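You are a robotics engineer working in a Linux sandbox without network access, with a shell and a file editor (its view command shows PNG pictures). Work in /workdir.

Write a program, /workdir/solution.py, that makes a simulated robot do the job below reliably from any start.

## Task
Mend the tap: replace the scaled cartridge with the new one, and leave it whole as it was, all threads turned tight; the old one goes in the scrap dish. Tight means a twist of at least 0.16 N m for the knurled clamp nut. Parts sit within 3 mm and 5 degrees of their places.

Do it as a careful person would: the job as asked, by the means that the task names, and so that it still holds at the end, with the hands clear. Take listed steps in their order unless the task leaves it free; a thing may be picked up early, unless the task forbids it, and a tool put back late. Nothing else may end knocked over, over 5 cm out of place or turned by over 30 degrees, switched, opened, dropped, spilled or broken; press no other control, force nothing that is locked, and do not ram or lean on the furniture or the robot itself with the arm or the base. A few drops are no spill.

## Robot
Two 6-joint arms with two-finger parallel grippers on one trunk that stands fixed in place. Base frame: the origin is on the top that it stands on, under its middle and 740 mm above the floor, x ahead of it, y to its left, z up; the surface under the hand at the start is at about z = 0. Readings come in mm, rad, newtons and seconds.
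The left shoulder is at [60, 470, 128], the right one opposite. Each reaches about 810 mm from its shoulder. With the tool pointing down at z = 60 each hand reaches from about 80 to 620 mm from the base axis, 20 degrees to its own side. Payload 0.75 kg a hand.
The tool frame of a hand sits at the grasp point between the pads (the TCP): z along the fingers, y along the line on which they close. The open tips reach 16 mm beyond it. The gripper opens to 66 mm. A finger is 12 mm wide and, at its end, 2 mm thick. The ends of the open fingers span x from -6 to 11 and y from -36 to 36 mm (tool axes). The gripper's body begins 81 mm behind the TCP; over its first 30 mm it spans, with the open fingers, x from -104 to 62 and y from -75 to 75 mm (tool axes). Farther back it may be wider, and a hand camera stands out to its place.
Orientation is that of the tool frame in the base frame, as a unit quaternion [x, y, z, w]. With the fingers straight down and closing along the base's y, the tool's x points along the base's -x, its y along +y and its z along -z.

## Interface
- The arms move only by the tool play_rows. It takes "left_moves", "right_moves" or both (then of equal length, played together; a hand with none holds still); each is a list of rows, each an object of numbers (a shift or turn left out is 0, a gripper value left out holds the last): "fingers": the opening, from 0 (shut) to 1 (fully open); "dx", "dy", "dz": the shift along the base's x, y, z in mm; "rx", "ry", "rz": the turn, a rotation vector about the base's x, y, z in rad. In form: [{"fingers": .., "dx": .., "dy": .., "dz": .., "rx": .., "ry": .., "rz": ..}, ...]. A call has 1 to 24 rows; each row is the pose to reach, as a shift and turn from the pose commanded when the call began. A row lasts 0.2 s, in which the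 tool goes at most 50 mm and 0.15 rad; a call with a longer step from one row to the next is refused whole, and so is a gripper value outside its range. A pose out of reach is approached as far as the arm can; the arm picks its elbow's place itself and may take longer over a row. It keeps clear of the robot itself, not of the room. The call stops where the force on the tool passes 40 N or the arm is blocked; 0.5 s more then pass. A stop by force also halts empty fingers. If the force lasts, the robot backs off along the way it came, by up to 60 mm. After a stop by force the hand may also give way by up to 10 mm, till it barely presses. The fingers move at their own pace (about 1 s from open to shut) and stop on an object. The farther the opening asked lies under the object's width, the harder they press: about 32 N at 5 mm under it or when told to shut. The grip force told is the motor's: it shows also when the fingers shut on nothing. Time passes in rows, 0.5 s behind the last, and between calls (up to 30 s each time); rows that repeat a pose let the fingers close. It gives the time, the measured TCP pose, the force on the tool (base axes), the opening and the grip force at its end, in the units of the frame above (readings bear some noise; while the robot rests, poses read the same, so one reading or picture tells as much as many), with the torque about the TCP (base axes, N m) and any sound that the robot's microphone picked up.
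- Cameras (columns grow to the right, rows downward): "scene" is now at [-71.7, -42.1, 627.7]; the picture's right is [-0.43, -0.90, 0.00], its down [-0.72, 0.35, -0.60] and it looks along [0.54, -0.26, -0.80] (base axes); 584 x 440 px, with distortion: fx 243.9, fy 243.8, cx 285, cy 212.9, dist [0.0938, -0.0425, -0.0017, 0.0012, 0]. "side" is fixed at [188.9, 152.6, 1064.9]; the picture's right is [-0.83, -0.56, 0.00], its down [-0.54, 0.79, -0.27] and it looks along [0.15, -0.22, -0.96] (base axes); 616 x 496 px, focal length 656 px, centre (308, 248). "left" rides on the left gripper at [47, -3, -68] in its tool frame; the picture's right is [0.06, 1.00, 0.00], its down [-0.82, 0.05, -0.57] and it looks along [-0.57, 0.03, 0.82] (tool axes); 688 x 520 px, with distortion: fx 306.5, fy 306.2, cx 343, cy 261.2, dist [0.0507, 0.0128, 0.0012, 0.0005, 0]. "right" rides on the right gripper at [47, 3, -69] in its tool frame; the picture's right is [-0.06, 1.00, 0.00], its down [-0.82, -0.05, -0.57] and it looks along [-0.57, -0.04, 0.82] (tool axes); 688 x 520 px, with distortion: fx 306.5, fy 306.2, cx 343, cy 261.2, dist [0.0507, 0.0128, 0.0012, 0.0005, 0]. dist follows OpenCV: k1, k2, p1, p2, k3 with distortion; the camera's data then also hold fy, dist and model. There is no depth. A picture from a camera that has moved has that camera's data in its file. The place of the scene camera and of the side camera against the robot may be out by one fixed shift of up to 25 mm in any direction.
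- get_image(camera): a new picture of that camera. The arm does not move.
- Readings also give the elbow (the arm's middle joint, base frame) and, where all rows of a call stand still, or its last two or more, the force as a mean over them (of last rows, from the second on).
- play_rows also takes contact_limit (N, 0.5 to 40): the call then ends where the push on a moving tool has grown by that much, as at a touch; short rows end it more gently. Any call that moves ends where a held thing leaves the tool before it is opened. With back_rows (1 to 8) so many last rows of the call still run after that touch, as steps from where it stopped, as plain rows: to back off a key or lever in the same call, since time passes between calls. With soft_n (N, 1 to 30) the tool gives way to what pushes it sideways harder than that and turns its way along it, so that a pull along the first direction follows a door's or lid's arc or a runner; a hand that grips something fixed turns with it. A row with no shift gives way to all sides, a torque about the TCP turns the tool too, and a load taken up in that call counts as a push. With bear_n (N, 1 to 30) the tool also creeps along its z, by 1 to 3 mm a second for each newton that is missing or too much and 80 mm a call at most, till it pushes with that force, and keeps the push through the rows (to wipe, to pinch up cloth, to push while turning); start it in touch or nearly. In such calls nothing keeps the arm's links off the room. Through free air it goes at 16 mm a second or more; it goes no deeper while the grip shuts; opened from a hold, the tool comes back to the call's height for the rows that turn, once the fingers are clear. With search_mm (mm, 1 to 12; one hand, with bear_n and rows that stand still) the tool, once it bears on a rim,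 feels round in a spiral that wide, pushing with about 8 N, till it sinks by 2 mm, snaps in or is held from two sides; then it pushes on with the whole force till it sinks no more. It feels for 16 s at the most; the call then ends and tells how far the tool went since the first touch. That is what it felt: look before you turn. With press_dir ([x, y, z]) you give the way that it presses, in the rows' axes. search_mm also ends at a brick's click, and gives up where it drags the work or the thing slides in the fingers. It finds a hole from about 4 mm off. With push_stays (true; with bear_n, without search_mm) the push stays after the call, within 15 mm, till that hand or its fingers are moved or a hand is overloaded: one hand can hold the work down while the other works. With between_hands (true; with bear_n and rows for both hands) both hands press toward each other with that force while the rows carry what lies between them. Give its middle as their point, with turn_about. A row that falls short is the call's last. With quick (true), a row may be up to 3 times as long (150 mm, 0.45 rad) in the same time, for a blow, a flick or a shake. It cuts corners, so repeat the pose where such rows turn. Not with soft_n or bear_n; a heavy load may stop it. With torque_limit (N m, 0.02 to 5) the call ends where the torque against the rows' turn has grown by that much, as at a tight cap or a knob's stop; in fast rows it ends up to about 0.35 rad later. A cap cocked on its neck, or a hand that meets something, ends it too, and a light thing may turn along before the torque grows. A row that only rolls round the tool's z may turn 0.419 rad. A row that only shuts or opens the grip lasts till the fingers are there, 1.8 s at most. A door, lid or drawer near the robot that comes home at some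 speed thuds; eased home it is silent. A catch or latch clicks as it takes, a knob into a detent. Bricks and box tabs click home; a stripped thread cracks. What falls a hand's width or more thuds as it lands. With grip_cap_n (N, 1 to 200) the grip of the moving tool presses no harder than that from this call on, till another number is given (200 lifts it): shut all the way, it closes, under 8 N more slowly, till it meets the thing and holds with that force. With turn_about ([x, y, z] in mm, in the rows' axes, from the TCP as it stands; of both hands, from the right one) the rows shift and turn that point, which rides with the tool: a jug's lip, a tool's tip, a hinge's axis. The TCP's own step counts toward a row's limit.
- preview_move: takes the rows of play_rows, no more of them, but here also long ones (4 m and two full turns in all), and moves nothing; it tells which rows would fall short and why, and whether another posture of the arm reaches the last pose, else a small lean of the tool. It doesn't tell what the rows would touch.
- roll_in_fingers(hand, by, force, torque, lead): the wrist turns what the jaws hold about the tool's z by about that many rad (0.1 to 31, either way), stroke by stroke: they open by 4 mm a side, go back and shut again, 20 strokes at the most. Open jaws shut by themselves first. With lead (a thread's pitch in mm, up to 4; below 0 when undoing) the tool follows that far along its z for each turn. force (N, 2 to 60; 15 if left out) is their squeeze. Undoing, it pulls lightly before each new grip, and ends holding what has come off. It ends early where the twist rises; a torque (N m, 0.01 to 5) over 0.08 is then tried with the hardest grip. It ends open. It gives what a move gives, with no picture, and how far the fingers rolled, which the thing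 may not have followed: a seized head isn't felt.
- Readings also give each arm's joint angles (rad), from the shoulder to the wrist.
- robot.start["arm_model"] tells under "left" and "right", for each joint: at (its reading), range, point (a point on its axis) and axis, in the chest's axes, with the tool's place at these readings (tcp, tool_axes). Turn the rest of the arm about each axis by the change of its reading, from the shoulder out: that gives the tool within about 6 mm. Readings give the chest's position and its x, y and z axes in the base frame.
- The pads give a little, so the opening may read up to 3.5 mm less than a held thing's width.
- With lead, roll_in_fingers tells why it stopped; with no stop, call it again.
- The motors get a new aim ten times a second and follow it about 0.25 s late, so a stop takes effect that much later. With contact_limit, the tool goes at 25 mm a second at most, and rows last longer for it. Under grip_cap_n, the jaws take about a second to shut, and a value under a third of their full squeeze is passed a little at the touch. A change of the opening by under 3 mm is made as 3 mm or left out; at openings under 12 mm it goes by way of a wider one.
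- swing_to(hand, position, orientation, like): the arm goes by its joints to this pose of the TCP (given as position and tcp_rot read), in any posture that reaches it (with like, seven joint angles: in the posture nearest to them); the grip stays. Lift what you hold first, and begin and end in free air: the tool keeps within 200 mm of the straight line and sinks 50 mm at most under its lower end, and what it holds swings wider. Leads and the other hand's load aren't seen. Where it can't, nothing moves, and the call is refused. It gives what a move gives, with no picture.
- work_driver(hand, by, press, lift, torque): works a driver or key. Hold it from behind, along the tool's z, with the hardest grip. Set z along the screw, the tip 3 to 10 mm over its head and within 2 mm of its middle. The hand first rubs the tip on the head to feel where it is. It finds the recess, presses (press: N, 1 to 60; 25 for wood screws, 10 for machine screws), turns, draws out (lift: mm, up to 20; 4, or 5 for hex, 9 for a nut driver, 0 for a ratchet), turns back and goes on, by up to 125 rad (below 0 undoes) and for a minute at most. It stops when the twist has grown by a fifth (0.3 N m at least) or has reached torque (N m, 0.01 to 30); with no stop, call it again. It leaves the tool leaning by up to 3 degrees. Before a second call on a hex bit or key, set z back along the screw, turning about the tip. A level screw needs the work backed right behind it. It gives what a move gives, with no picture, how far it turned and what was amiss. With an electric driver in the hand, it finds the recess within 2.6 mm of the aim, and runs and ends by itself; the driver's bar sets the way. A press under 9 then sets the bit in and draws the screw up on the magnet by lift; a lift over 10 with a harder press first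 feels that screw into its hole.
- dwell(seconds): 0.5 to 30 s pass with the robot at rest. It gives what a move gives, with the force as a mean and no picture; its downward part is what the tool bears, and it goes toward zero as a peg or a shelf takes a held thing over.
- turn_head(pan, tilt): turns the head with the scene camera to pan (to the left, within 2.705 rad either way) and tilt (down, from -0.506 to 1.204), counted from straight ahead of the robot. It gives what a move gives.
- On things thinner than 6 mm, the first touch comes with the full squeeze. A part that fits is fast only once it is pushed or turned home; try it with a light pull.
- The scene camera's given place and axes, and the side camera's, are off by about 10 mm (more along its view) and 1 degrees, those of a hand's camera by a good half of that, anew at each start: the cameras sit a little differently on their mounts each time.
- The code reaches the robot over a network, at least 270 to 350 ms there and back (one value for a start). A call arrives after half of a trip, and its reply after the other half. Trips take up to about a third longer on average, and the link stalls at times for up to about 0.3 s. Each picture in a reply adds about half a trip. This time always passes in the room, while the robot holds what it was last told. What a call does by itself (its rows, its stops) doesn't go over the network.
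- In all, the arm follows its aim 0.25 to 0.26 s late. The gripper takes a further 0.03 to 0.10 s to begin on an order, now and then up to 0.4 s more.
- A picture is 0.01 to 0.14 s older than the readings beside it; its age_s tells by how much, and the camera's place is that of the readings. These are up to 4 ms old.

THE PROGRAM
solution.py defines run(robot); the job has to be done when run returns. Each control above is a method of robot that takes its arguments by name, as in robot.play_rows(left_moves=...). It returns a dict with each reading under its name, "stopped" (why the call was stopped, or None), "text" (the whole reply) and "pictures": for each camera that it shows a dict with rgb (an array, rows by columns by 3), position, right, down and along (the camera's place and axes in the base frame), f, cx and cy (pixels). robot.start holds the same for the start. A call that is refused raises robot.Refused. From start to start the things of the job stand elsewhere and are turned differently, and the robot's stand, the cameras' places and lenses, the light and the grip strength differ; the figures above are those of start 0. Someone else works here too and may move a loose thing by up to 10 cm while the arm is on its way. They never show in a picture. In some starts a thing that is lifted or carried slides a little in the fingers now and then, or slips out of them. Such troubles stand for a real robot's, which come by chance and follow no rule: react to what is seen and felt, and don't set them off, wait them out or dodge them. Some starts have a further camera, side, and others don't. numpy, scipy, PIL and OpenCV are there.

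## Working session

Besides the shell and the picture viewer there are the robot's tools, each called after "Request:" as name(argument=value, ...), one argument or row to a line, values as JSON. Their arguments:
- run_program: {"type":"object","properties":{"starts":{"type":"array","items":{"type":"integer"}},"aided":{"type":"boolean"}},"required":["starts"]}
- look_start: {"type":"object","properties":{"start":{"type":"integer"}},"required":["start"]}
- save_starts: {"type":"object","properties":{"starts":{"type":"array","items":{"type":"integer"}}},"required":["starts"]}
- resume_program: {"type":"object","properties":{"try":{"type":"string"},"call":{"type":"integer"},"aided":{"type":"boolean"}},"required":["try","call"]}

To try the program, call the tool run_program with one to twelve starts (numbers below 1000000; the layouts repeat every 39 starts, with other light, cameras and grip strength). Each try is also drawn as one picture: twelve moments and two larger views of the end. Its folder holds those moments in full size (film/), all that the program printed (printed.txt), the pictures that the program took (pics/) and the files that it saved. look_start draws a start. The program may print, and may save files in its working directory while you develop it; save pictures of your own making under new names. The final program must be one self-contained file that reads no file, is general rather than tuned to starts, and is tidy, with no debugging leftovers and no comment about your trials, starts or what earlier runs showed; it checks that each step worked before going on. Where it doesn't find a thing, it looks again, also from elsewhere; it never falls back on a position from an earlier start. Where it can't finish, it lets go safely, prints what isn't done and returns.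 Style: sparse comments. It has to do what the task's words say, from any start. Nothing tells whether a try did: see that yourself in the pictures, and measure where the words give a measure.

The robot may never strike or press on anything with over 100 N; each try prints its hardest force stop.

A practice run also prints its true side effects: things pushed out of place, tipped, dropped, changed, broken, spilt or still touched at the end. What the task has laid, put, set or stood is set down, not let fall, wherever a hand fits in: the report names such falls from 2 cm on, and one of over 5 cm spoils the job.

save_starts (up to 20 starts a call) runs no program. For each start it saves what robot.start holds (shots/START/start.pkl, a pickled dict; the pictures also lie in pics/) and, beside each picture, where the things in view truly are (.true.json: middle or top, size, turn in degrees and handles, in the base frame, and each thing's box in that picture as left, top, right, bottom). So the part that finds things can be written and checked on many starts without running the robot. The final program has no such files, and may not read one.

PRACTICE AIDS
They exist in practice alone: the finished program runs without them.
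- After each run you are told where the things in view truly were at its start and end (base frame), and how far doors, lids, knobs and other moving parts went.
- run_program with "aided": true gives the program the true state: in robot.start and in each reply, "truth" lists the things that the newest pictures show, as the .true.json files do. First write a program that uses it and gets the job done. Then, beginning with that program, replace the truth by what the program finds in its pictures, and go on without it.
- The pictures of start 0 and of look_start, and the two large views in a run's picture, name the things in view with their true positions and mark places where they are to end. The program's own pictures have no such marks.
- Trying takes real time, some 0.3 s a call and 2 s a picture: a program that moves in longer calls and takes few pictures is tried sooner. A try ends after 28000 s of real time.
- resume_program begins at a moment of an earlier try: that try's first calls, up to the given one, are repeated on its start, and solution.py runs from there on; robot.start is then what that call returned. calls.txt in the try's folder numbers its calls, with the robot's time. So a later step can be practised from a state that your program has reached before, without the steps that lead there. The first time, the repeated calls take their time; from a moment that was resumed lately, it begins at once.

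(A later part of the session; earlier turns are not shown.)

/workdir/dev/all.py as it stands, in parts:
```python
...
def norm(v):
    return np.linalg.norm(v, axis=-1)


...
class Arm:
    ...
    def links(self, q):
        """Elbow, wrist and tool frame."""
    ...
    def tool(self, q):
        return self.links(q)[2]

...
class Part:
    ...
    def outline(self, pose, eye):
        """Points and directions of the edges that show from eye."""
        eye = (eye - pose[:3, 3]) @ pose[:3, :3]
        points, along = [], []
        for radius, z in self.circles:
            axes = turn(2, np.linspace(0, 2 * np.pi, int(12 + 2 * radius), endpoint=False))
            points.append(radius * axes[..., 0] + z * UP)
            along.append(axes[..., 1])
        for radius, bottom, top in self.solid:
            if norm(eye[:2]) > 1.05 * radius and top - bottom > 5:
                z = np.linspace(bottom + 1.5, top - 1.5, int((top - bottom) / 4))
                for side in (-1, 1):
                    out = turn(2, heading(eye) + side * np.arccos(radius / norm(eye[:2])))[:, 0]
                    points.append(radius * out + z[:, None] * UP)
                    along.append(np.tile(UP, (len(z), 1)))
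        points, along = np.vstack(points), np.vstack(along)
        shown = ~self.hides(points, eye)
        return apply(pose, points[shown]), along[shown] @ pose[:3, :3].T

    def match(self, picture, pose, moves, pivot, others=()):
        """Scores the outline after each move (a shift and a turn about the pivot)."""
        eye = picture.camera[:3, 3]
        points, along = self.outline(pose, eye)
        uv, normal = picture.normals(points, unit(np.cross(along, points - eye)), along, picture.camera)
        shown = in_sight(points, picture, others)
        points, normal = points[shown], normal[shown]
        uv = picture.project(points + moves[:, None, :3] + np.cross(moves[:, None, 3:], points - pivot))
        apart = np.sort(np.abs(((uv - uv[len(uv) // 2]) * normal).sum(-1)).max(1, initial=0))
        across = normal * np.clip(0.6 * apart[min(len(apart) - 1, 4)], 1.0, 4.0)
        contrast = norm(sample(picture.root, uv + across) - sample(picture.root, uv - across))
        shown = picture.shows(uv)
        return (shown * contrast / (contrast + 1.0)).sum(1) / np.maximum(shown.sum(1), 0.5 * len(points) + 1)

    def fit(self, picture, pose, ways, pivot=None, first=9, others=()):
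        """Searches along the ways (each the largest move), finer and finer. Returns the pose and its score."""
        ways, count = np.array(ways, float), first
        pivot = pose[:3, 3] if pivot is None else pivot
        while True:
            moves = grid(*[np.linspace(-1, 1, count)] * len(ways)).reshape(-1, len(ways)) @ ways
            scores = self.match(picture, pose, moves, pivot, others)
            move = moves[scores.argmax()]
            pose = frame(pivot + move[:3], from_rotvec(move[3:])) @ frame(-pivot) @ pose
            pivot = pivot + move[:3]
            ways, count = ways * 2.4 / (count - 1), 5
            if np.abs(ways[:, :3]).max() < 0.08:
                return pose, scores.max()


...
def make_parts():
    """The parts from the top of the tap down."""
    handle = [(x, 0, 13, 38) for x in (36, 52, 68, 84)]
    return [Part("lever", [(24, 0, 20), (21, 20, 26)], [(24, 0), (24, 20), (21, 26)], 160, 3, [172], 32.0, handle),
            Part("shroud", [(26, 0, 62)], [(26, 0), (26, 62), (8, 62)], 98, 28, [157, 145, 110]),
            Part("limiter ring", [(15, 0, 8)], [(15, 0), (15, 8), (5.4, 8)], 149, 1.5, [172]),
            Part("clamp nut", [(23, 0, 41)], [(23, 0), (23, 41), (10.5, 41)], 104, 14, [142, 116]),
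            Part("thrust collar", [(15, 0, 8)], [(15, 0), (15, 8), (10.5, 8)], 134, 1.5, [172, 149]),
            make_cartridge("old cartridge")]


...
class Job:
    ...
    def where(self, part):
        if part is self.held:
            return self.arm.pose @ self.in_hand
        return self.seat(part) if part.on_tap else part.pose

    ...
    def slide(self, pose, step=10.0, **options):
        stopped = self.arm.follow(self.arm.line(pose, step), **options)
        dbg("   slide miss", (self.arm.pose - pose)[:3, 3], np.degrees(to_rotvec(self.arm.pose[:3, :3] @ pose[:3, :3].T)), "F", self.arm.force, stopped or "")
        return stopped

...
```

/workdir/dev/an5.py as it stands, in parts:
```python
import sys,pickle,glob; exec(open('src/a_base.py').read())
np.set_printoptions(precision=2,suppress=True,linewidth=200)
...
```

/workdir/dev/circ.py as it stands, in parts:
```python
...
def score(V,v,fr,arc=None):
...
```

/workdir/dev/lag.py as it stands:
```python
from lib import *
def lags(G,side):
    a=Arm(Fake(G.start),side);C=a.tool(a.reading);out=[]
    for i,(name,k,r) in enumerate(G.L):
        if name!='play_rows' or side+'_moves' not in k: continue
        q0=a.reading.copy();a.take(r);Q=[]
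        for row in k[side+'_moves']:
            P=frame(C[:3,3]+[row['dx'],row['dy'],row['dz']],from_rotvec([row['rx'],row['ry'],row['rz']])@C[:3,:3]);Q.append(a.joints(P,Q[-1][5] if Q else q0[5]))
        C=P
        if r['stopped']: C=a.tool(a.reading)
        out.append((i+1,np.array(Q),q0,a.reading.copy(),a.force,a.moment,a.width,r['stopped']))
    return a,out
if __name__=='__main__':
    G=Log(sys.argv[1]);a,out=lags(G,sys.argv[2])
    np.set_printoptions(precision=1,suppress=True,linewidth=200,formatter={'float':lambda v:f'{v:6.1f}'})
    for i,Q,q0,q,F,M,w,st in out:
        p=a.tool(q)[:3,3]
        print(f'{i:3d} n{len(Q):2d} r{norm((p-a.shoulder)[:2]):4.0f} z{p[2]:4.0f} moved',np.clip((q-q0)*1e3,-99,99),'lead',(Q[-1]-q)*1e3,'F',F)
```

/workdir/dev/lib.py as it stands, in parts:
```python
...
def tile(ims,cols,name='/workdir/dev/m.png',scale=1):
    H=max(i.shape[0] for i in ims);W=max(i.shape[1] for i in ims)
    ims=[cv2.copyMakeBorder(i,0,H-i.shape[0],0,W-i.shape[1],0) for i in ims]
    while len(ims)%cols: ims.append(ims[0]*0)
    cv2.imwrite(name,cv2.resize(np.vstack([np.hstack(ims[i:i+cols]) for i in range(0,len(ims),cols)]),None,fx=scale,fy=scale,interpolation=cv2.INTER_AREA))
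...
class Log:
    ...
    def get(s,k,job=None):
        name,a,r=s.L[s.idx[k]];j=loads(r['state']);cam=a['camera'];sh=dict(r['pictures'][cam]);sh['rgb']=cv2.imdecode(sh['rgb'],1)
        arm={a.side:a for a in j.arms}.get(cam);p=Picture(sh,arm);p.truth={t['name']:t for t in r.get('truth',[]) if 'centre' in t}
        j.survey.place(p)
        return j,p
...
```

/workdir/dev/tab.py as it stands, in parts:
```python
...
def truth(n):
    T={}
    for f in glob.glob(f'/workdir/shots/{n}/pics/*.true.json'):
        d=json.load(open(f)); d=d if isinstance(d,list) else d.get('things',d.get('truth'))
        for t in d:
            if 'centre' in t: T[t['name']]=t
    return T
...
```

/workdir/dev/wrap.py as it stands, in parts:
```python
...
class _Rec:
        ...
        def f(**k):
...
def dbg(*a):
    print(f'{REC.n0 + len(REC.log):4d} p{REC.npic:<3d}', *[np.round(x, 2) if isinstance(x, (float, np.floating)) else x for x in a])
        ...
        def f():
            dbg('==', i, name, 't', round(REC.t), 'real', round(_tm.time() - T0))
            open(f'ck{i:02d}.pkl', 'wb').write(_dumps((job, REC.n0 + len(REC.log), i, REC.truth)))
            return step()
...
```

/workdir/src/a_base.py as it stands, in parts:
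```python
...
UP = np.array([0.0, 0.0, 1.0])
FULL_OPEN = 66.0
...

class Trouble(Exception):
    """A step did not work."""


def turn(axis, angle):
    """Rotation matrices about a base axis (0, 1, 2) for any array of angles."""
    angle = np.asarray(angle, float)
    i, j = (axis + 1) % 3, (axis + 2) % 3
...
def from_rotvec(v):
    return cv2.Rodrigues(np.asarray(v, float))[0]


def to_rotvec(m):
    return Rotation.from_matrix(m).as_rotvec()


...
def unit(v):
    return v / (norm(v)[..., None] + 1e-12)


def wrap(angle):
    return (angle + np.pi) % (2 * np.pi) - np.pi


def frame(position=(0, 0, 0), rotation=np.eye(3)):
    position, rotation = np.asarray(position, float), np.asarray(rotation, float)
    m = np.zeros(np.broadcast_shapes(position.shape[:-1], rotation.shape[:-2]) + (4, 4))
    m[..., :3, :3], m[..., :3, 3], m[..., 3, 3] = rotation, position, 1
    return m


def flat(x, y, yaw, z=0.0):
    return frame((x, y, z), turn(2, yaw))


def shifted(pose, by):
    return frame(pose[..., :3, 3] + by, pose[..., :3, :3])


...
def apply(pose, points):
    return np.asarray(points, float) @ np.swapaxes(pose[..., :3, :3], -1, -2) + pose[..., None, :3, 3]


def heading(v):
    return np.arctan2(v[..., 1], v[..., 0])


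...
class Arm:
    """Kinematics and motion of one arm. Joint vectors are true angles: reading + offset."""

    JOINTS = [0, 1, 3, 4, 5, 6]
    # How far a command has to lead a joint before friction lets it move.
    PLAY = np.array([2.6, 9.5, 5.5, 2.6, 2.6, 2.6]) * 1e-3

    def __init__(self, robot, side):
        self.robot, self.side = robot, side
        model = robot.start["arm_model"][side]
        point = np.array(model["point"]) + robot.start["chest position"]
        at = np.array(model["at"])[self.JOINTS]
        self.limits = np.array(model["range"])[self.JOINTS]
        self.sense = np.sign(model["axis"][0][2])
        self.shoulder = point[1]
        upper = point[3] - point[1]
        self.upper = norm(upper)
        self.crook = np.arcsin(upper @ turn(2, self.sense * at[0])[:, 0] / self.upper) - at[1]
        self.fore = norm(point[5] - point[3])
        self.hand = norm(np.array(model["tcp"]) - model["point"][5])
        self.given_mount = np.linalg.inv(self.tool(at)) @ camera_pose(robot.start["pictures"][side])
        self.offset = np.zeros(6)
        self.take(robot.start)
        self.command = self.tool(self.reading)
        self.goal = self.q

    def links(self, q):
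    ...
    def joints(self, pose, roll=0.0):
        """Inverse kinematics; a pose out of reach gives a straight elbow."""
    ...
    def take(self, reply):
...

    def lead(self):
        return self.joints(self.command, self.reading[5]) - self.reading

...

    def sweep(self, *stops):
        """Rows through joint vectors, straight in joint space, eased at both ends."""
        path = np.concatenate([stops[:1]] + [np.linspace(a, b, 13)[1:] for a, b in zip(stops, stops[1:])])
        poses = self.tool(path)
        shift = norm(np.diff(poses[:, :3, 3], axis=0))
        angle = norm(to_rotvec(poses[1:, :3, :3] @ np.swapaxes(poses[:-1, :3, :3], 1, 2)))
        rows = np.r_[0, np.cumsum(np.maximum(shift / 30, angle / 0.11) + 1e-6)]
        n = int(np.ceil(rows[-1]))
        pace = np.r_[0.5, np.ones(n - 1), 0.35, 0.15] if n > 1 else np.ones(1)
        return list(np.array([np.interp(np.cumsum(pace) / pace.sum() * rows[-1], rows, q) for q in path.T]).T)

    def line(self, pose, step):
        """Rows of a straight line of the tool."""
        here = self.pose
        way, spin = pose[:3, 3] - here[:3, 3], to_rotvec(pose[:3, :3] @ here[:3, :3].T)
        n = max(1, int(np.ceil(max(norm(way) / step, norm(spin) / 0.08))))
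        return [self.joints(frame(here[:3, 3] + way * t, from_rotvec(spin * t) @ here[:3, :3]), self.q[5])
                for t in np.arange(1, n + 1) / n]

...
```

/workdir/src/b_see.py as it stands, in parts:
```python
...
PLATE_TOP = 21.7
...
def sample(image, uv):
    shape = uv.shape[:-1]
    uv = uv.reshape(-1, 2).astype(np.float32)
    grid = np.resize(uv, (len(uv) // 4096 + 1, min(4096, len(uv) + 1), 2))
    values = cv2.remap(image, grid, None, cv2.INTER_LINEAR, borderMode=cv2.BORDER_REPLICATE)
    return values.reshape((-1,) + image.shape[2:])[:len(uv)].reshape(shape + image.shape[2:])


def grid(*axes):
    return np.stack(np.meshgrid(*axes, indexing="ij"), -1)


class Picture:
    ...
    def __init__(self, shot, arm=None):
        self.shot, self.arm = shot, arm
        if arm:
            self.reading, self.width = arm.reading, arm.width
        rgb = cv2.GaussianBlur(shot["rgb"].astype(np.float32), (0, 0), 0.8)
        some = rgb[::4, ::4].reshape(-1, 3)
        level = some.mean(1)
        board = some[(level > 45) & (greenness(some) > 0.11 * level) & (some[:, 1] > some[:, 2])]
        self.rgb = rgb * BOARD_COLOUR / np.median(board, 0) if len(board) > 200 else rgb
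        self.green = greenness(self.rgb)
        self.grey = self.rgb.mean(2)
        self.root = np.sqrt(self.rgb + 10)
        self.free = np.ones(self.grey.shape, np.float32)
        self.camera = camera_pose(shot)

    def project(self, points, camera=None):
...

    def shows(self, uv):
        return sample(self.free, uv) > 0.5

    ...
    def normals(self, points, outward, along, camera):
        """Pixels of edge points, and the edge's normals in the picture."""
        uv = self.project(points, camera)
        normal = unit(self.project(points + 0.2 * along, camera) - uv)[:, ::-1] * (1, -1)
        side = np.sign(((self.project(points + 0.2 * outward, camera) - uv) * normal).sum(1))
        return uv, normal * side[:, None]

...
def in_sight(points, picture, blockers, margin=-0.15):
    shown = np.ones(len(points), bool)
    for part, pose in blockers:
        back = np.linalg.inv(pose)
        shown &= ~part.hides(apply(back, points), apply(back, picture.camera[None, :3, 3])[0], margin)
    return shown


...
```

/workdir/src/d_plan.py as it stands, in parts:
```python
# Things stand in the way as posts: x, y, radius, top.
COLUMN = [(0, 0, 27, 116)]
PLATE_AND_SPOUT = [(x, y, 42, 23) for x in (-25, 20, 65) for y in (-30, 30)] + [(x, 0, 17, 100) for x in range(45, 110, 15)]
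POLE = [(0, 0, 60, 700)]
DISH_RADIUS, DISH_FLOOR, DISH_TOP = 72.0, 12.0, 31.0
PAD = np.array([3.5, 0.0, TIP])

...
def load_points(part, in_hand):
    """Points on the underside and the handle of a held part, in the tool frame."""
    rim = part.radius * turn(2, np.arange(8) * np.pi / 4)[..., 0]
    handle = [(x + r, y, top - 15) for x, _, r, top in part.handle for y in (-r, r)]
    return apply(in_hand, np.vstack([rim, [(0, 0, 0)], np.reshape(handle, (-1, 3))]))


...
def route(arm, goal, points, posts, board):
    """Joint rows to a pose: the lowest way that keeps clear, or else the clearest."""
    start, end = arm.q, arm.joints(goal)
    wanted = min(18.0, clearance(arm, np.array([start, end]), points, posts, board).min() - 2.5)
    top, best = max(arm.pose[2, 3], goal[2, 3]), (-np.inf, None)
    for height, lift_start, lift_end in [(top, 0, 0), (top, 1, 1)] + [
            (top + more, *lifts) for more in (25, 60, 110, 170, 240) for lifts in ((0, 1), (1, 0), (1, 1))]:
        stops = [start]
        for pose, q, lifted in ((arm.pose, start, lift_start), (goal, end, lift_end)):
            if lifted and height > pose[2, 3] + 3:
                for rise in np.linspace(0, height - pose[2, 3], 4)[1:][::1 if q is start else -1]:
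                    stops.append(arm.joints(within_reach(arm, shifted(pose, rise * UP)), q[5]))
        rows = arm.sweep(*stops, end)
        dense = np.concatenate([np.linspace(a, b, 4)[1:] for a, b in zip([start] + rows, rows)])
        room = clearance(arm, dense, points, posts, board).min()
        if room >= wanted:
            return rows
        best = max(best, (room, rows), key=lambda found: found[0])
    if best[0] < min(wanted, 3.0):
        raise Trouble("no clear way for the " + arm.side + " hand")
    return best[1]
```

```bash
cd /workdir/dev && python3 - <<'E'
from lib import *
G=Log('012')
for k in (1,28,30,32):
    for n,t in G.get(k)[1].truth.items():
        if n in('leaflet','green work board'):continue
        print(k,{a:b for a,b in t.items() if a not in('box','boxes')})
E
```

```text
1 {'name': 'mixer tap body', 'centre': [339.0, 115.0, 62.0], 'size': [175.0, 120.0, 108.0], 'yaw': -124.0, 'tilt': 0, 'foot_top_z': [8.0, 116.0]}
1 {'name': 'new cartridge', 'centre': [427.0, -55.0, 45.0], 'size': [30.0, 30.0, 74.0], 'yaw': 37.0, 'tilt': 0, 'foot_top_z': [8.0, 82.0]}
1 {'name': 'chrome shroud', 'centre': [321.0, 88.0, 129.0], 'size': [52.0, 52.0, 61.0], 'yaw': -124.0, 'tilt': 0, 'foot_top_z': [98.0, 160.0]}
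1 {'name': 'tap lever', 'centre': [341.0, 118.0, 179.0], 'size': [120.0, 48.0, 38.0], 'yaw': -124.0, 'tilt': 0, 'foot_top_z': [160.0, 198.0]}
1 {'name': 'blue pyjama top', 'centre': [360.0, 542.0, 36.0], 'corners': [[307.0, 445.0, 28.0], [459.0, 612.0, 8.0], [411.0, 642.0, 8.0], [242.0, 494.0, 13.0]], 'top_z': 115.0, 'own_corners': [[355.0, 621.0, 5.0], [364.0, 549.0, 5.0], [261.0, 492.0, 5.0], [436.0, 596.0, 5.0]], 'lies_open': 0.2, 'neck': [338.0, 458.0, 9.0]}
1 {'name': 'washing tub', 'centre': [350.0, 545.0, 42.0], 'size': [286.0, 216.0, 84.0], 'yaw': 180.0, 'tilt': 0, 'foot_top_z': [0.0, 84.0]}
1 {'name': 'peg tray', 'centre': [340.0, -460.0, 15.0], 'size': [100.0, 130.0, 30.0], 'yaw': -90.0, 'tilt': 0, 'foot_top_z': [0.0, 30.0]}
1 {'name': 'peg', 'centre': [225.0, -450.0, 8.0], 'size': [78.0, 20.0, 16.0], 'yaw': -100.0, 'tilt': 0, 'foot_top_z': [0.0, 16.0]}
1 {'name': 'scrap dish', 'centre': [285.0, -200.0, 19.0], 'size': [110.0, 110.0, 22.0], 'yaw': -90.0, 'tilt': 0, 'foot_top_z': [8.0, 30.0]}
28 {'name': 'mixer tap body', 'centre': [337.0, 115.0, 62.0], 'size': [175.0, 120.0, 108.0], 'yaw': -126.0, 'tilt': 0, 'foot_top_z': [8.0, 116.0]}
28 {'name': 'new cartridge', 'centre': [427.0, -55.0, 45.0], 'size': [30.0, 30.0, 74.0], 'yaw': 37.0, 'tilt': 0, 'foot_top_z': [8.0, 82.0]}
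28 {'name': 'heat limiter ring', 'centre': [319.0, 88.0, 153.0], 'size': [30.0, 29.0, 8.0], 'yaw': -126.0, 'tilt': 1, 'foot_top_z': [149.0, 157.0]}
28 {'name': 'knurled clamp nut', 'centre': [318.0, 89.0, 125.0], 'size': [46.0, 46.0, 41.0], 'yaw': -126.0, 'tilt': 0, 'foot_top_z': [104.0, 145.0]}
28 {'name': 'chrome shroud', 'centre': [420.0, 273.0, 39.0], 'size': [52.0, 52.0, 61.0], 'yaw': -126.0, 'tilt': 0, 'foot_top_z': [8.0, 69.0]}
28 {'name': 'tap lever', 'centre': [262.0, 290.0, 27.0], 'size': [120.0, 48.0, 38.0], 'yaw': -126.0, 'tilt': 0, 'foot_top_z': [8.0, 46.0]}
28 {'name': 'scaled cartridge', 'centre': [319.0, 88.0, 135.0], 'size': [30.0, 30.0, 74.0], 'yaw': -126.0, 'tilt': 1, 'foot_top_z': [98.0, 172.0]}
28 {'name': 'peg tray', 'centre': [340.0, -460.0, 15.0], 'size': [100.0, 130.0, 30.0], 'yaw': -90.0, 'tilt': 0, 'foot_top_z': [0.0, 30.0]}
28 {'name': 'peg', 'centre': [225.0, -450.0, 8.0], 'size': [78.0, 20.0, 16.0], 'yaw': -100.0, 'tilt': 0, 'foot_top_z': [0.0, 16.0]}
28 {'name': 'scrap dish', 'centre': [285.0, -200.0, 19.0], 'size': [110.0, 110.0, 22.0], 'yaw': -90.0, 'tilt': 0, 'foot_top_z': [8.0, 30.0]}
30 {'name': 'mixer tap body', 'centre': [337.0, 115.0, 62.0], 'size': [175.0, 120.0, 108.0], 'yaw': -126.0, 'tilt': 0, 'foot_top_z': [8.0, 116.0]}
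30 {'name': 'new cartridge', 'centre': [427.0, -55.0, 45.0], 'size': [30.0, 30.0, 74.0], 'yaw': 37.0, 'tilt': 0, 'foot_top_z': [8.0, 82.0]}
30 {'name': 'thrust collar', 'centre': [319.0, 88.0, 138.0], 'size': [30.0, 28.0, 8.0], 'yaw': -126.0, 'tilt': 0, 'foot_top_z': [134.0, 142.0]}
30 {'name': 'heat limiter ring', 'centre': [320.0, 87.0, 189.0], 'size': [30.0, 29.0, 8.0], 'yaw': -126.0, 'tilt': 0, 'foot_top_z': [185.0, 193.0]}
30 {'name': 'knurled clamp nut', 'centre': [318.0, 89.0, 125.0], 'size': [46.0, 46.0, 41.0], 'yaw': -126.0, 'tilt': 0, 'foot_top_z': [104.0, 145.0]}
30 {'name': 'chrome shroud', 'centre': [420.0, 273.0, 39.0], 'size': [52.0, 52.0, 61.0], 'yaw': -126.0, 'tilt': 0, 'foot_top_z': [8.0, 69.0]}
30 {'name': 'tap lever', 'centre': [262.0, 290.0, 27.0], 'size': [120.0, 48.0, 38.0], 'yaw': -126.0, 'tilt': 0, 'foot_top_z': [8.0, 46.0]}
30 {'name': 'scaled cartridge', 'centre': [319.0, 88.0, 135.0], 'size': [30.0, 30.0, 74.0], 'yaw': -126.0, 'tilt': 1, 'foot_top_z': [98.0, 173.0]}
30 {'name': 'peg tray', 'centre': [340.0, -460.0, 15.0], 'size': [100.0, 130.0, 30.0], 'yaw': -90.0, 'tilt': 0, 'foot_top_z': [0.0, 30.0]}
30 {'name': 'peg', 'centre': [225.0, -450.0, 8.0], 'size': [78.0, 20.0, 16.0], 'yaw': -100.0, 'tilt': 0, 'foot_top_z': [0.0, 16.0]}
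30 {'name': 'scrap dish', 'centre': [285.0, -200.0, 19.0], 'size': [110.0, 110.0, 22.0], 'yaw': -90.0, 'tilt': 0, 'foot_top_z': [8.0, 30.0]}
32 {'name': 'mixer tap body', 'centre': [337.0, 115.0, 62.0], 'size': [175.0, 120.0, 108.0], 'yaw': -126.0, 'tilt': 0, 'foot_top_z': [8.0, 116.0]}
32 {'name': 'new cartridge', 'centre': [427.0, -55.0, 45.0], 'size': [30.0, 30.0, 74.0], 'yaw': 37.0, 'tilt': 0, 'foot_top_z': [8.0, 82.0]}
32 {'name': 'heat limiter ring', 'centre': [240.0, -41.0, 12.0], 'size': [30.0, 29.0, 8.0], 'yaw': -126.0, 'tilt': 0, 'foot_top_z': [8.0, 16.0]}
32 {'name': 'chrome shroud', 'centre': [420.0, 273.0, 39.0], 'size': [52.0, 52.0, 61.0], 'yaw': -126.0, 'tilt': 0, 'foot_top_z': [8.0, 69.0]}
32 {'name': 'tap lever', 'centre': [262.0, 290.0, 27.0], 'size': [120.0, 48.0, 38.0], 'yaw': -126.0, 'tilt': 0, 'foot_top_z': [8.0, 46.0]}
32 {'name': 'scrap dish', 'centre': [285.0, -200.0, 19.0], 'size': [110.0, 110.0, 22.0], 'yaw': -90.0, 'tilt': 0, 'foot_top_z': [8.0, 30.0]}
32 {'name': 'peg tray', 'centre': [340.0, -460.0, 15.0], 'size': [100.0, 130.0, 30.0], 'yaw': -90.0, 'tilt': 0, 'foot_top_z': [0.0, 30.0]}
32 {'name': 'peg', 'centre': [225.0, -450.0, 8.0], 'size': [78.0, 20.0, 16.0], 'yaw': -100.0, 'tilt': 0, 'foot_top_z': [0.0, 16.0]}
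```

```bash
cd /workdir/dev && cat > lag3.py <<'E'
from lag import *
def feats(a,q):
    def h(q):
        e,w,t=a.links(q);return np.stack([e[...,2],w[...,2],t[...,2,3]-w[...,2],t[...,2,0]*100],-1)/1000
    return (h(q+1e-5*np.eye(6))-h(q))/1e-5
def data(run,side):
    G=Log(run);a,out=lags(G,side)
    k=[i for i,o in enumerate(out) if o[-1]];out=out[:k[0]] if k else out
    R=[];prev=None
    for i,Q,q0,q,F,M,w,st in out:
        path=np.vstack([prev if prev is not None else q0,Q]);prev=Q[-1]
        s=np.zeros(6)
        for j in range(6):
            d=path[-1,j]-path[::-1,j]
            big=np.flatnonzero(abs(d)>0.04)
            if len(big) and (d[:big[0]]*np.sign(d[big[0]])>-0.002).all(): s[j]=np.sign(d[big[0]])
        R.append((Q[-1]-q,s,feats(a,q),q,norm(Q[-1]-Q[-2]) if len(Q)>1 else 1,a.tool(q)[2,3]))
    return a,R
for run,side in [(r,s) for r in sys.argv[1:] for s in('left','right')]:
    a,R=data(run,side)
    print(run,side,len(R))
    for j in range(6):
        S=[r for r in R if r[1][j]!=0 and r[4]<1e-6]
        if len(S)<7: continue
        y=np.array([r[0][j] for r in S])*1e3;s=np.array([r[1][j] for r in S]);f=np.array([r[2][j] for r in S])
        g=f@[0.9,1.0,0.6,0]
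        A=np.c_[np.ones(len(s)),s]
        if j in(1,2,4): A=np.c_[A,g-g.mean(),s*(abs(g)-abs(g).mean())]
        c=np.linalg.lstsq(A,y,rcond=None)[0];print('  j',j,len(S),'coef',c,'rms',(y-A@c).std().round(1),'g',g.mean().round(2),g.std().round(2))
E
python3 lag3.py 011_start0 011_start10 011_start22 012 013
```

```text
011_start0 left 15
  j 0 10 coef [2.79 0.31] rms 1.7 g 0.0 0.0
  j 1 11 coef [ -2.87  11.21  56.08 -26.32] rms 2.3 g -0.45 0.1
  j 2 12 coef [  -6.87    7.65 -216.86  -77.54] rms 3.6 g -0.31 0.02
  j 3 11 coef [-9.03  1.68] rms 6.2 g -0.01 0.02
  j 4 11 coef [  0.23   5.23 152.15 179.52] rms 4.6 g -0.02 0.02
  j 5 13 coef [ 9.39 -2.34] rms 5.7 g 0.0 0.0
011_start0 right 23
  j 0 13 coef [9.18 3.57] rms 3.4 g 0.0 0.0
  j 1 12 coef [-9.86  6.79 30.43 42.63] rms 3.4 g -0.35 0.09
  j 2 14 coef [  10.73    3.78 -182.3    46.1 ] rms 2.9 g -0.31 0.02
  j 3 9 coef [-12.37   6.6 ] rms 9.2 g -0.0 0.02
  j 4 15 coef [-31.51   3.7  485.17 -13.48] rms 5.6 g -0.02 0.02
  j 5 16 coef [12.78 10.41] rms 9.2 g 0.0 0.0
011_start10 left 10
011_start10 right 15
  j 0 12 coef [ 2.5  -0.03] rms 3.4 g 0.0 0.0
  j 1 12 coef [ -5.58  14.94  55.46 -18.46] rms 2.3 g -0.59 0.13
  j 2 12 coef [ -12.61    7.26 -120.61 -118.51] rms 5.1 g -0.31 0.01
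  j 3 10 coef [-7.04  2.35] rms 7.3 g -0.0 0.01
  j 4 12 coef [  4.67   1.89 201.05  39.8 ] rms 4.2 g -0.01 0.02
  j 5 13 coef [ 4.94 -1.18] rms 6.6 g 0.0 0.0
011_start22 left 11
011_start22 right 15
  j 0 12 coef [11.37  0.94] rms 3.7 g 0.0 0.0
  j 1 13 coef [-3.7  10.03 13.99 -9.36] rms 4.6 g -0.4 0.1
  j 2 13 coef [   6.93    8.83 -245.75 -156.88] rms 8.0 g -0.3 0.02
  j 3 10 coef [-21.37   5.69] rms 6.4 g -0.01 0.02
  j 4 13 coef [-23.16   3.41 533.22  44.18] rms 4.7 g -0.02 0.01
  j 5 14 coef [17.84  0.4 ] rms 8.3 g 0.0 0.0
012 left 62
  j 0 13 coef [ 3.93 -1.66] rms 7.4 g 0.0 0.0
  j 1 15 coef [-2.17 10.52 29.77  2.75] rms 6.1 g -0.45 0.17
  j 2 25 coef [ -2.61   7.12 105.02 134.75] rms 11.6 g -0.28 0.02
  j 4 24 coef [  -9.54    3.73  275.67 -614.12] rms 13.2 g 0.0 0.01
  j 5 10 coef [ 4.97 -3.45] rms 12.1 g 0.0 0.0
012 right 12
  j 1 8 coef [   8.54   25.14  178.23 -175.11] rms 9.6 g -0.5 0.15
  j 2 7 coef [   18.68    -0.78 -3204.89 -3366.92] rms 15.0 g -0.33 0.02
  j 4 8 coef [ -24.97    1.71 -135.82  377.57] rms 29.4 g -0.03 0.02
  j 5 8 coef [0.64 9.41] rms 13.4 g 0.0 0.0Traceback (most recent call last):
  File "/workdir/dev/lag3.py", line 20, in <module>
    a,R=data(run,side)
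        ~~~~^^^^^^^^^^
  File "/workdir/dev/lag3.py", line 7, in data
    G=Log(run);a,out=lags(G,side)
                     ~~~~^^^^^^^^
  File "/workdir/dev/lag.py", line 8, in lags
    P=frame(C[:3,3]+[row['dx'],row['dy'],row['dz']],from_rotvec([row['rx'],row['ry'],row['rz']])@C[:3,:3]);Q.append(a.joints(P,Q[-1][5] if Q else q0[5]))
                                                                 ~~~^^^^^^
KeyError: 'rx'
```

```bash
cd /workdir && python3 - <<'E'
p='src/a_base.py';s=open(p).read()
def rep(a,b):
    global s
    assert s.count(a)==1,(a,s.count(a)); s=s.replace(a,b)
rep('''class Trouble(Exception):
    """A step did not work."""
''','''class Trouble(Exception):
    """The job can't go on."""


class Mishap(Trouble):
    """A step went wrong and may be tried again."""
''')
rep('''    # How far a command has to lead a joint before friction lets it move.
    PLAY = np.array([2.6, 9.5, 5.5, 2.6, 2.6, 2.6]) * 1e-3
''','')
rep('''        self.offset = np.zeros(6)
        self.take(robot.start)
        self.command = self.tool(self.reading)
        self.goal = self.q
''','''        self.offset, self.sag = np.zeros(6), np.zeros(6)
        self.take(robot.start)
        self.command = self.tool(self.reading)
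''')
a=s.index('    def lead(self):');b=s.index('    def sweep(self')
s=s[:a]+'''    def band(self, q):
        """How far a command has to lead each joint before friction lets it move."""
        reach = norm((self.tool(q)[:3, 3] - self.shoulder)[:2])
        return np.array([1.6, 0.023 * reach, 5.2, 2.0, 2.0, 2.0]) * 1e-3

    def swing(self, pose):
        """Goes to a pose as it is read; from then on the command is known."""
        like = np.insert(self.joints(pose), 2, 0.0)
        reply = self.robot.swing_to(hand=self.side, position=pose[:3, 3].tolist(), like=like.tolist(),
                                    orientation=Rotation.from_matrix(pose[:3, :3]).as_quat().tolist())
        self.take(reply)
        self.command = self.tool(self.reading) if reply["stopped"] else pose

    def play(self, commands, fingers=None, **options):
        """Sends commanded tool poses as rows; returns why the call stopped, or None."""
        rows, spin = [], np.zeros(3)
        for pose in commands:
            v = to_rotvec(pose[:3, :3] @ self.command[:3, :3].T)
            spin = min(v, v - 2 * np.pi * unit(v), key=lambda w: norm(w - spin))
            values = np.r_[pose[:3, 3] - self.command[:3, 3], spin]
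            rows.append(dict(zip(("dx", "dy", "dz", "rx", "ry", "rz"), map(float, values))))
            if fingers is not None:
                rows[-1]["fingers"] = float(np.clip(fingers / FULL_OPEN, 0, 1))
        reply = self.robot.play_rows(**{self.side + "_moves": rows}, **options)
        self.take(reply)
        self.command = self.tool(self.reading) if reply["stopped"] else commands[-1]
        if reply["stopped"]:
            dbg("   STOP", reply["stopped"], "|", reply["text"][:300])
        return reply["stopped"]

    def follow(self, path, fingers=None):
        """Runs along joint vectors, one a row, leading each joint by its friction band."""
        lead = self.joints(self.command, self.reading[5]) - self.reading - self.sag
        side, mark, commands = np.clip(lead / self.band(self.q), -1, 1), self.q, []
        for q in path:
            moves = np.abs(q - mark) > 8e-4
            side, mark = np.where(moves, np.sign(q - mark), side), np.where(moves, q, mark)
            commands.append(mark - self.offset + self.sag + self.band(q) * side)
        commands = list(self.tool(commands + commands[-1:] * 2))
        for i in range(0, len(commands), 24):
            stopped = self.play(commands[i:i + 24], fingers)
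            if stopped:
                raise Mishap("the " + self.side + " arm stopped: " + stopped)
        self.sag = np.clip(self.sag + mark - self.q, -0.05, 0.05)

'''+s[b:]
a=s.index('    def line(self')
s=s[:a]+'''    def slide(self, pose, step=10.0):
        """Moves the tool in a straight line."""
        here = self.pose
        way, spin = pose[:3, 3] - here[:3, 3], to_rotvec(pose[:3, :3] @ here[:3, :3].T)
        n = max(1, int(np.ceil(max(norm(way) / step, norm(spin) / 0.08))))
        self.follow([self.joints(frame(here[:3, 3] + way * t, from_rotvec(spin * t) @ here[:3, :3]), self.q[5])
                     for t in np.arange(1, n + 1) / n])

    def settle(self, pose, point, across=0.5, height=1.0):
        """Comes down in free air till a point of the tool is where the pose has it."""
        point = np.r_[point, 1]
        for n in range(9):
            miss = (pose @ point - self.pose @ point)[:3]
            spin = to_rotvec(pose[:3, :3] @ self.pose[:3, :3].T)
            dbg("      settle", n, miss, np.degrees(spin))
            if norm(miss[:2]) < across + 0.06 * n and abs(miss[2]) < height and norm(spin) < 0.03:
                return
            if norm(miss[:2]) > 5 or norm(spin) > 0.03 or not -9 < miss[2] < height:
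                self.slide(shifted(pose, 4 * UP))
                continue
            near = self.tool(self.q + 1e-4 * np.eye(6))
            jac = np.c_[(near @ point - self.pose @ point)[:, :3],
                        40 * to_rotvec(near[:, :3, :3] @ self.pose[:3, :3].T)].T / 1e-4
            dq = np.linalg.solve(jac, np.eye(6)[2] * miss[2] * 0.85 * (miss[2] < -height))
            # Sideways corrections are left to the joints with the least friction.
            light = [0, 3, 4, 5]
            if norm(miss[:2]) > 0.7 * across:
                dq[light] += np.linalg.lstsq(jac[:, light], np.r_[miss[:2], 0, 40 * spin], rcond=None)[0]
            self.follow([self.q + dq])

    def push(self, down):
        """Lowers the command; returns how far the tool went."""
        before = self.pose[2, 3]
        stopped = self.play([shifted(self.command, -down * share * UP) for share in (0.5, 1, 1)])
        if stopped:
            raise Mishap("the " + self.side + " arm stopped: " + stopped)
        dbg("      push", down, "went", before - self.pose[2, 3], self.pose[:3, 3], "F", self.force)
        return before - self.pose[2, 3]

    def sink(self, depth, step=4.0):
        """Lowers the tool by depth; False if something holds it up."""
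        floor = self.pose[2, 3] - depth
        while self.pose[2, 3] > floor:
            if self.push(step) < 0.35 * step:
                return False
        return True

    def relax(self):
        """Takes the push off."""
        self.play([self.tool(self.reading + self.sag)] * 2)

    def roll(self, angle, step=0.4, **options):
        """Turns the last joint alone, clockwise as seen from behind the tool."""
        angles = np.linspace(0, angle, int(np.ceil(abs(angle) / step)) + 1)[1:]
        return self.play(list(self.command @ frame(rotation=turn(2, np.r_[angles, angle]))), **options)

    def grip(self, opening, force=200):
        self.play([self.command] * 3, fingers=opening, grip_cap_n=force)
'''
open(p,'w').write(s)

p='src/b_see.py';s=open(p).read()
rep("& (some[:, 1] > some[:, 2])]","& (np.abs(some[:, 2] / (some[:, 1] + 1) - 0.78) < 0.22)]")
rep('''    def shows(self, uv):''','''    def likeness(self, colour):
        """How much each pixel is of a colour, from 0 to 1."""
        if colour not in self.colours:
            r, g, b = np.moveaxis(self.rgb, -1, 0) / (self.grey + 8)
            green = np.minimum(g - (r + b) / 2 - 0.05, g - r) / 0.06
            amount = {"green": green, "metal": 1 - green, "white": np.minimum(1 - green, (self.grey - 100) / 30),
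                      "red": np.minimum(r - g - 0.3, 0.35 - g + b) / 0.2, "brass": np.minimum(g - b - 0.25, r - g + 0.15) / 0.2,
                      "blue": (b - np.maximum(r, g) - 0.08) / 0.15}[colour]
            self.colours[colour] = np.clip(amount, 0, 1).astype(np.float32)
        return self.colours[colour]

    def shows(self, uv):''')
rep("        self.shot, self.arm = shot, arm\n","        self.shot, self.arm, self.colours = shot, arm, {}\n")
open(p,'w').write(s)
E
cat > src/c_parts.py <<'E'


def circle(radius, z, count):
    return radius * turn(2, np.linspace(0, 2 * np.pi, count, endpoint=False))[..., 0] + z * UP


class Part:
    """A round part, with its frame in the middle of its underside.

    solid: radius, bottom and top of its stacked cylinders; limb: the same, after a distance along x.
    edges: radius and height of circles that show; faces: the same, with the colour seen from above.
    seat: height of the underside on the tap; tip: how far above that the fingertips hold it.
    entry: height of the underside at which it meets its first close fit.
    """

    def __init__(self, name, solid, edges=(), faces=(), seat=0, tip=0, entry=0, limb=()):
        self.name, self.edges, self.faces, self.seat, self.tip, self.entry = name, edges, faces, seat, tip, entry
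        self.solid, self.limb = np.array(solid, float), np.array(limb, float).reshape(-1, 4)
        self.blocks = np.vstack([np.insert(self.solid, 0, 0, 1), self.limb])
        self.radius, self.height = self.solid[:, 0].max(), self.solid[:, 2].max()
        self.posts = np.array([(x, 0, radius, top) for x, radius, _, top in self.blocks])
        # The pose is counted from the tap while the part is on it.
        self.on_tap, self.pose = False, None

    def put_on_tap(self):
        self.on_tap, self.pose = True, flat(0, 0, 0, self.seat)

    def hides(self, points, eye, margin=-0.15):
        ray = eye - points
        hidden = np.zeros(len(points), bool)
        for x, radius, bottom, top in self.blocks:
            start = points[:, :2] - (x, 0)
            nearest = -(start * ray[:, :2]).sum(1) / ((ray[:, :2]**2).sum(1) + 1e-9)
            ends = np.sort((np.array([[bottom + 0.2], [top - 0.2]]) - points[:, 2]) / (ray[:, 2] + 1e-9), 0)
            t = np.clip(nearest, np.maximum(ends[0], 0), ends[1])
            hidden |= (ends[1] > 0) & (norm(start + t[:, None] * ray[:, :2]) < radius + margin)
        return hidden

    def outline(self, pose, eye):
        """Points and directions of the edges that show from eye."""
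        eye = (eye - pose[:3, 3]) @ pose[:3, :3]
        points = [circle(radius, z, int(12 + 2 * radius)) for radius, z in self.edges]
        along = [unit(np.cross(UP, ring)) for ring in points]
        for radius, bottom, top in self.solid:
            if norm(eye[:2]) > 1.05 * radius and top - bottom > 5:
                z = np.linspace(bottom + 1.5, top - 1.5, int((top - bottom) / 4))
                for side in (-1, 1):
                    out = turn(2, heading(eye) + side * np.arccos(radius / norm(eye[:2])))[:, 0]
                    points.append(radius * out + z[:, None] * UP)
                    along.append(np.tile(UP, (len(z), 1)))
        points, along = np.vstack(points), np.vstack(along)
        shown = ~self.hides(points, eye)
        return apply(pose, points[shown]), along[shown] @ pose[:3, :3].T

    def match(self, picture, pose, moves, pivot, others=()):
        """Scores the outline after each move (a shift and a turn about the pivot)."""
        eye = picture.camera[:3, 3]
        points, along = self.outline(pose, eye)
        shown = in_sight(points, picture, others)
        if shown.sum() < 8:
            return np.zeros(len(moves))
        points, along = points[shown], along[shown]
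        normal = picture.normals(points, unit(np.cross(along, points - eye)), along, picture.camera)[1]
        uv = picture.project(points + moves[:, None, :3] + np.cross(moves[:, None, 3:], points - pivot))
        apart = np.sort(np.abs(((uv - uv[len(uv) // 2]) * normal).sum(-1)).max(1))
        across = normal * np.clip(0.6 * apart[min(len(apart) - 1, 4)], 1.0, 4.0)
        contrast = norm(sample(picture.root, uv + across) - sample(picture.root, uv - across))
        shown = picture.shows(uv)
        return (shown * contrast / (contrast + 1.0)).sum(1) / np.maximum(shown.sum(1), 0.5 * len(points) + 1)

    def fit(self, picture, pose, ways, pivot=None, first=9, others=()):
        """Searches along the ways (each the largest move), finer and finer. Returns the pose and its score."""
        ways, count = np.array(ways, float), first
        pivot = pose[:3, 3] if pivot is None else pivot
        while True:
            steps = grid(*[np.linspace(-1, 1, count)] * len(ways)).reshape(-1, len(ways))
            scores = self.match(picture, pose, steps @ ways, pivot, others) - 1e-4 * norm(steps)
            move = steps[scores.argmax()] @ ways
            pose = frame(pivot + move[:3], from_rotvec(move[3:])) @ frame(-pivot) @ pose
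            pivot = pivot + move[:3]
            ways, count = ways * 2.4 / (count - 1), 5
            if np.abs(ways[:, :3]).max() < 0.08:
                return pose, scores.max()

    def colour_match(self, picture, poses, rings=None):
        """For each pose, how well the faces' colours agree, and how much of them is in view."""
        agree, shown = [], []
        for radius, z, colour in rings or self.faces:
            uv = picture.project(apply(poses, circle(radius, z, 12)))
            shown.append(picture.shows(uv))
            agree.append(sample(picture.likeness(colour), uv) * shown[-1])
        return np.mean(agree, (0, -1)) / np.maximum(np.mean(shown, (0, -1)), 0.4), np.mean(shown, (0, -1))

    def search(self, pictures, places):
        """Scores places for the part standing there, with the board round it."""
        poses, total, views = frame(places), 0.0, 0.0
        for picture in pictures:
            agree, shown = self.colour_match(picture, poses)
            round_it = self.colour_match(picture, poses, [(self.radius + 5, self.solid[0, 2], "green")])[0]
            total, views = total + shown * agree * np.minimum(0.3 + round_it, 0.8 + 0.2 * round_it), views + shown
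        return total / np.maximum(views, 0.6 + 0.1 * len(pictures))


def lever_turn(picture, pose):
    """By how much the lever is turned from the pose, told by the red and the blue dot on it."""
    span = np.arange(-13, 13.1, 0.25)
    points = grid(span, span, [24.3]).reshape(-1, 3)
    points = points[norm(points[:, :2]) < 13]
    uv = picture.project(apply(pose, points))
    dots = [sample(picture.likeness(colour), uv) > 0.5 for colour in ("red", "blue")]
    if min(dot.sum() for dot in dots) < 120:
        return None
    red, blue = (np.median(points[dot], 0) for dot in dots)
    red, blue = (points[dot & (norm(points - middle) < 5)].mean(0) for dot, middle in zip(dots, (red, blue)))
    return wrap(heading(red - blue) - np.pi / 2) if 9 < norm(red - blue) < 17 else None


def make_cartridge(name):
    return Part(name, [(15, 0, 36), (9.5, 36, 51), (5, 51, 74)], [(15, 0), (15, 36), (9.5, 36), (9.5, 51), (5, 51), (5, 74)],
                [(12.5, 36, "blue"), (12.5, 22, "blue"), (7.2, 51, "white"), (2, 73, "brass")], seat=98, tip=24, entry=116)


def make_parts():
    return [
        Part("tap", [(26, PLATE_TOP, 98), (20, 98, 116)], limb=[(x, 16, 76, 96) for x in range(36, 109, 12)]),
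        Part("lever", [(24, 0, 20.5), (20.2, 20.5, 24.3)], [(24, 0), (24, 20.5), (20.2, 24.3)], [(15, 24.3, "metal")],
             seat=160, tip=4, entry=172, limb=[(x, 13, 14 + x / 6, 25 + x / 6) for x in range(26, 87, 10)]),
        Part("shroud", [(26, 0, 60.5), (25.1, 60.5, 61.4)], [(26, 0), (25.1, 61.4), (8.1, 61.4)],
             [(13, 61.4, "metal"), (22, 61.4, "metal")], seat=98, tip=30, entry=145),
        Part("limiter ring", [(14.8, 0, 8)], [(14.8, 0), (14.8, 8), (5.6, 8)], [(8, 8, "red"), (12.5, 8, "red")],
             seat=149, tip=2.5, entry=172),
        Part("clamp nut", [(23, 0, 40), (22.2, 40, 41)], [(23, 0), (22.2, 41), (10.5, 41)],
             [(14, 41, "brass"), (20, 41, "brass")], seat=104, tip=16, entry=116),
        Part("thrust collar", [(14.8, 0, 8)], [(14.8, 0), (14.8, 8), (10.3, 8)], [(12.5, 8, "white")],
             seat=134, tip=3, entry=149),
        make_cartridge("old cartridge"), make_cartridge("new cartridge"),
        Part("scrap dish", [(70, 0, 12)], faces=[(25, 4, "red"), (52, 20, "red")])]
E
python3 - <<'E'
p='/workdir/src/d_plan.py';s=open(p).read()
def rep(a,b):
    global s
    assert s.count(a)==1,(a,s.count(a)); s=s.replace(a,b)
rep('''COLUMN = [(0, 0, 27, 116)]
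PLATE_AND_SPOUT = [(x, y, 42, 23) for x in (-25, 20, 65) for y in (-30, 30)] + [(x, 0, 17, 100) for x in range(45, 110, 15)]
''','''PLATE_POSTS = [(x, y, 42, 23) for x in (-25, 20, 65) for y in (-30, 30)]
''')
rep("DISH_RADIUS, DISH_FLOOR, DISH_TOP = 72.0, 12.0, 31.0\n","DISH_FLOOR = 12.0\n")
rep('''    rim = part.radius * turn(2, np.arange(8) * np.pi / 4)[..., 0]
    handle = [(x + r, y, top - 15) for x, _, r, top in part.handle for y in (-r, r)]
    return apply(in_hand, np.vstack([rim, [(0, 0, 0)], np.reshape(handle, (-1, 3))]))
''','''    handle = [(x + radius, y, bottom) for x, radius, bottom, _ in part.limb[::2] for y in (-radius, radius)]
    return apply(in_hand, np.vstack([circle(part.radius, 0, 8), [(0, 0, 0)], np.reshape(handle, (-1, 3))]))
''')
rep('raise Trouble("no clear way','raise Mishap("no clear way')
open(p,'w').write(s)
E
```

```text
(no output)
```

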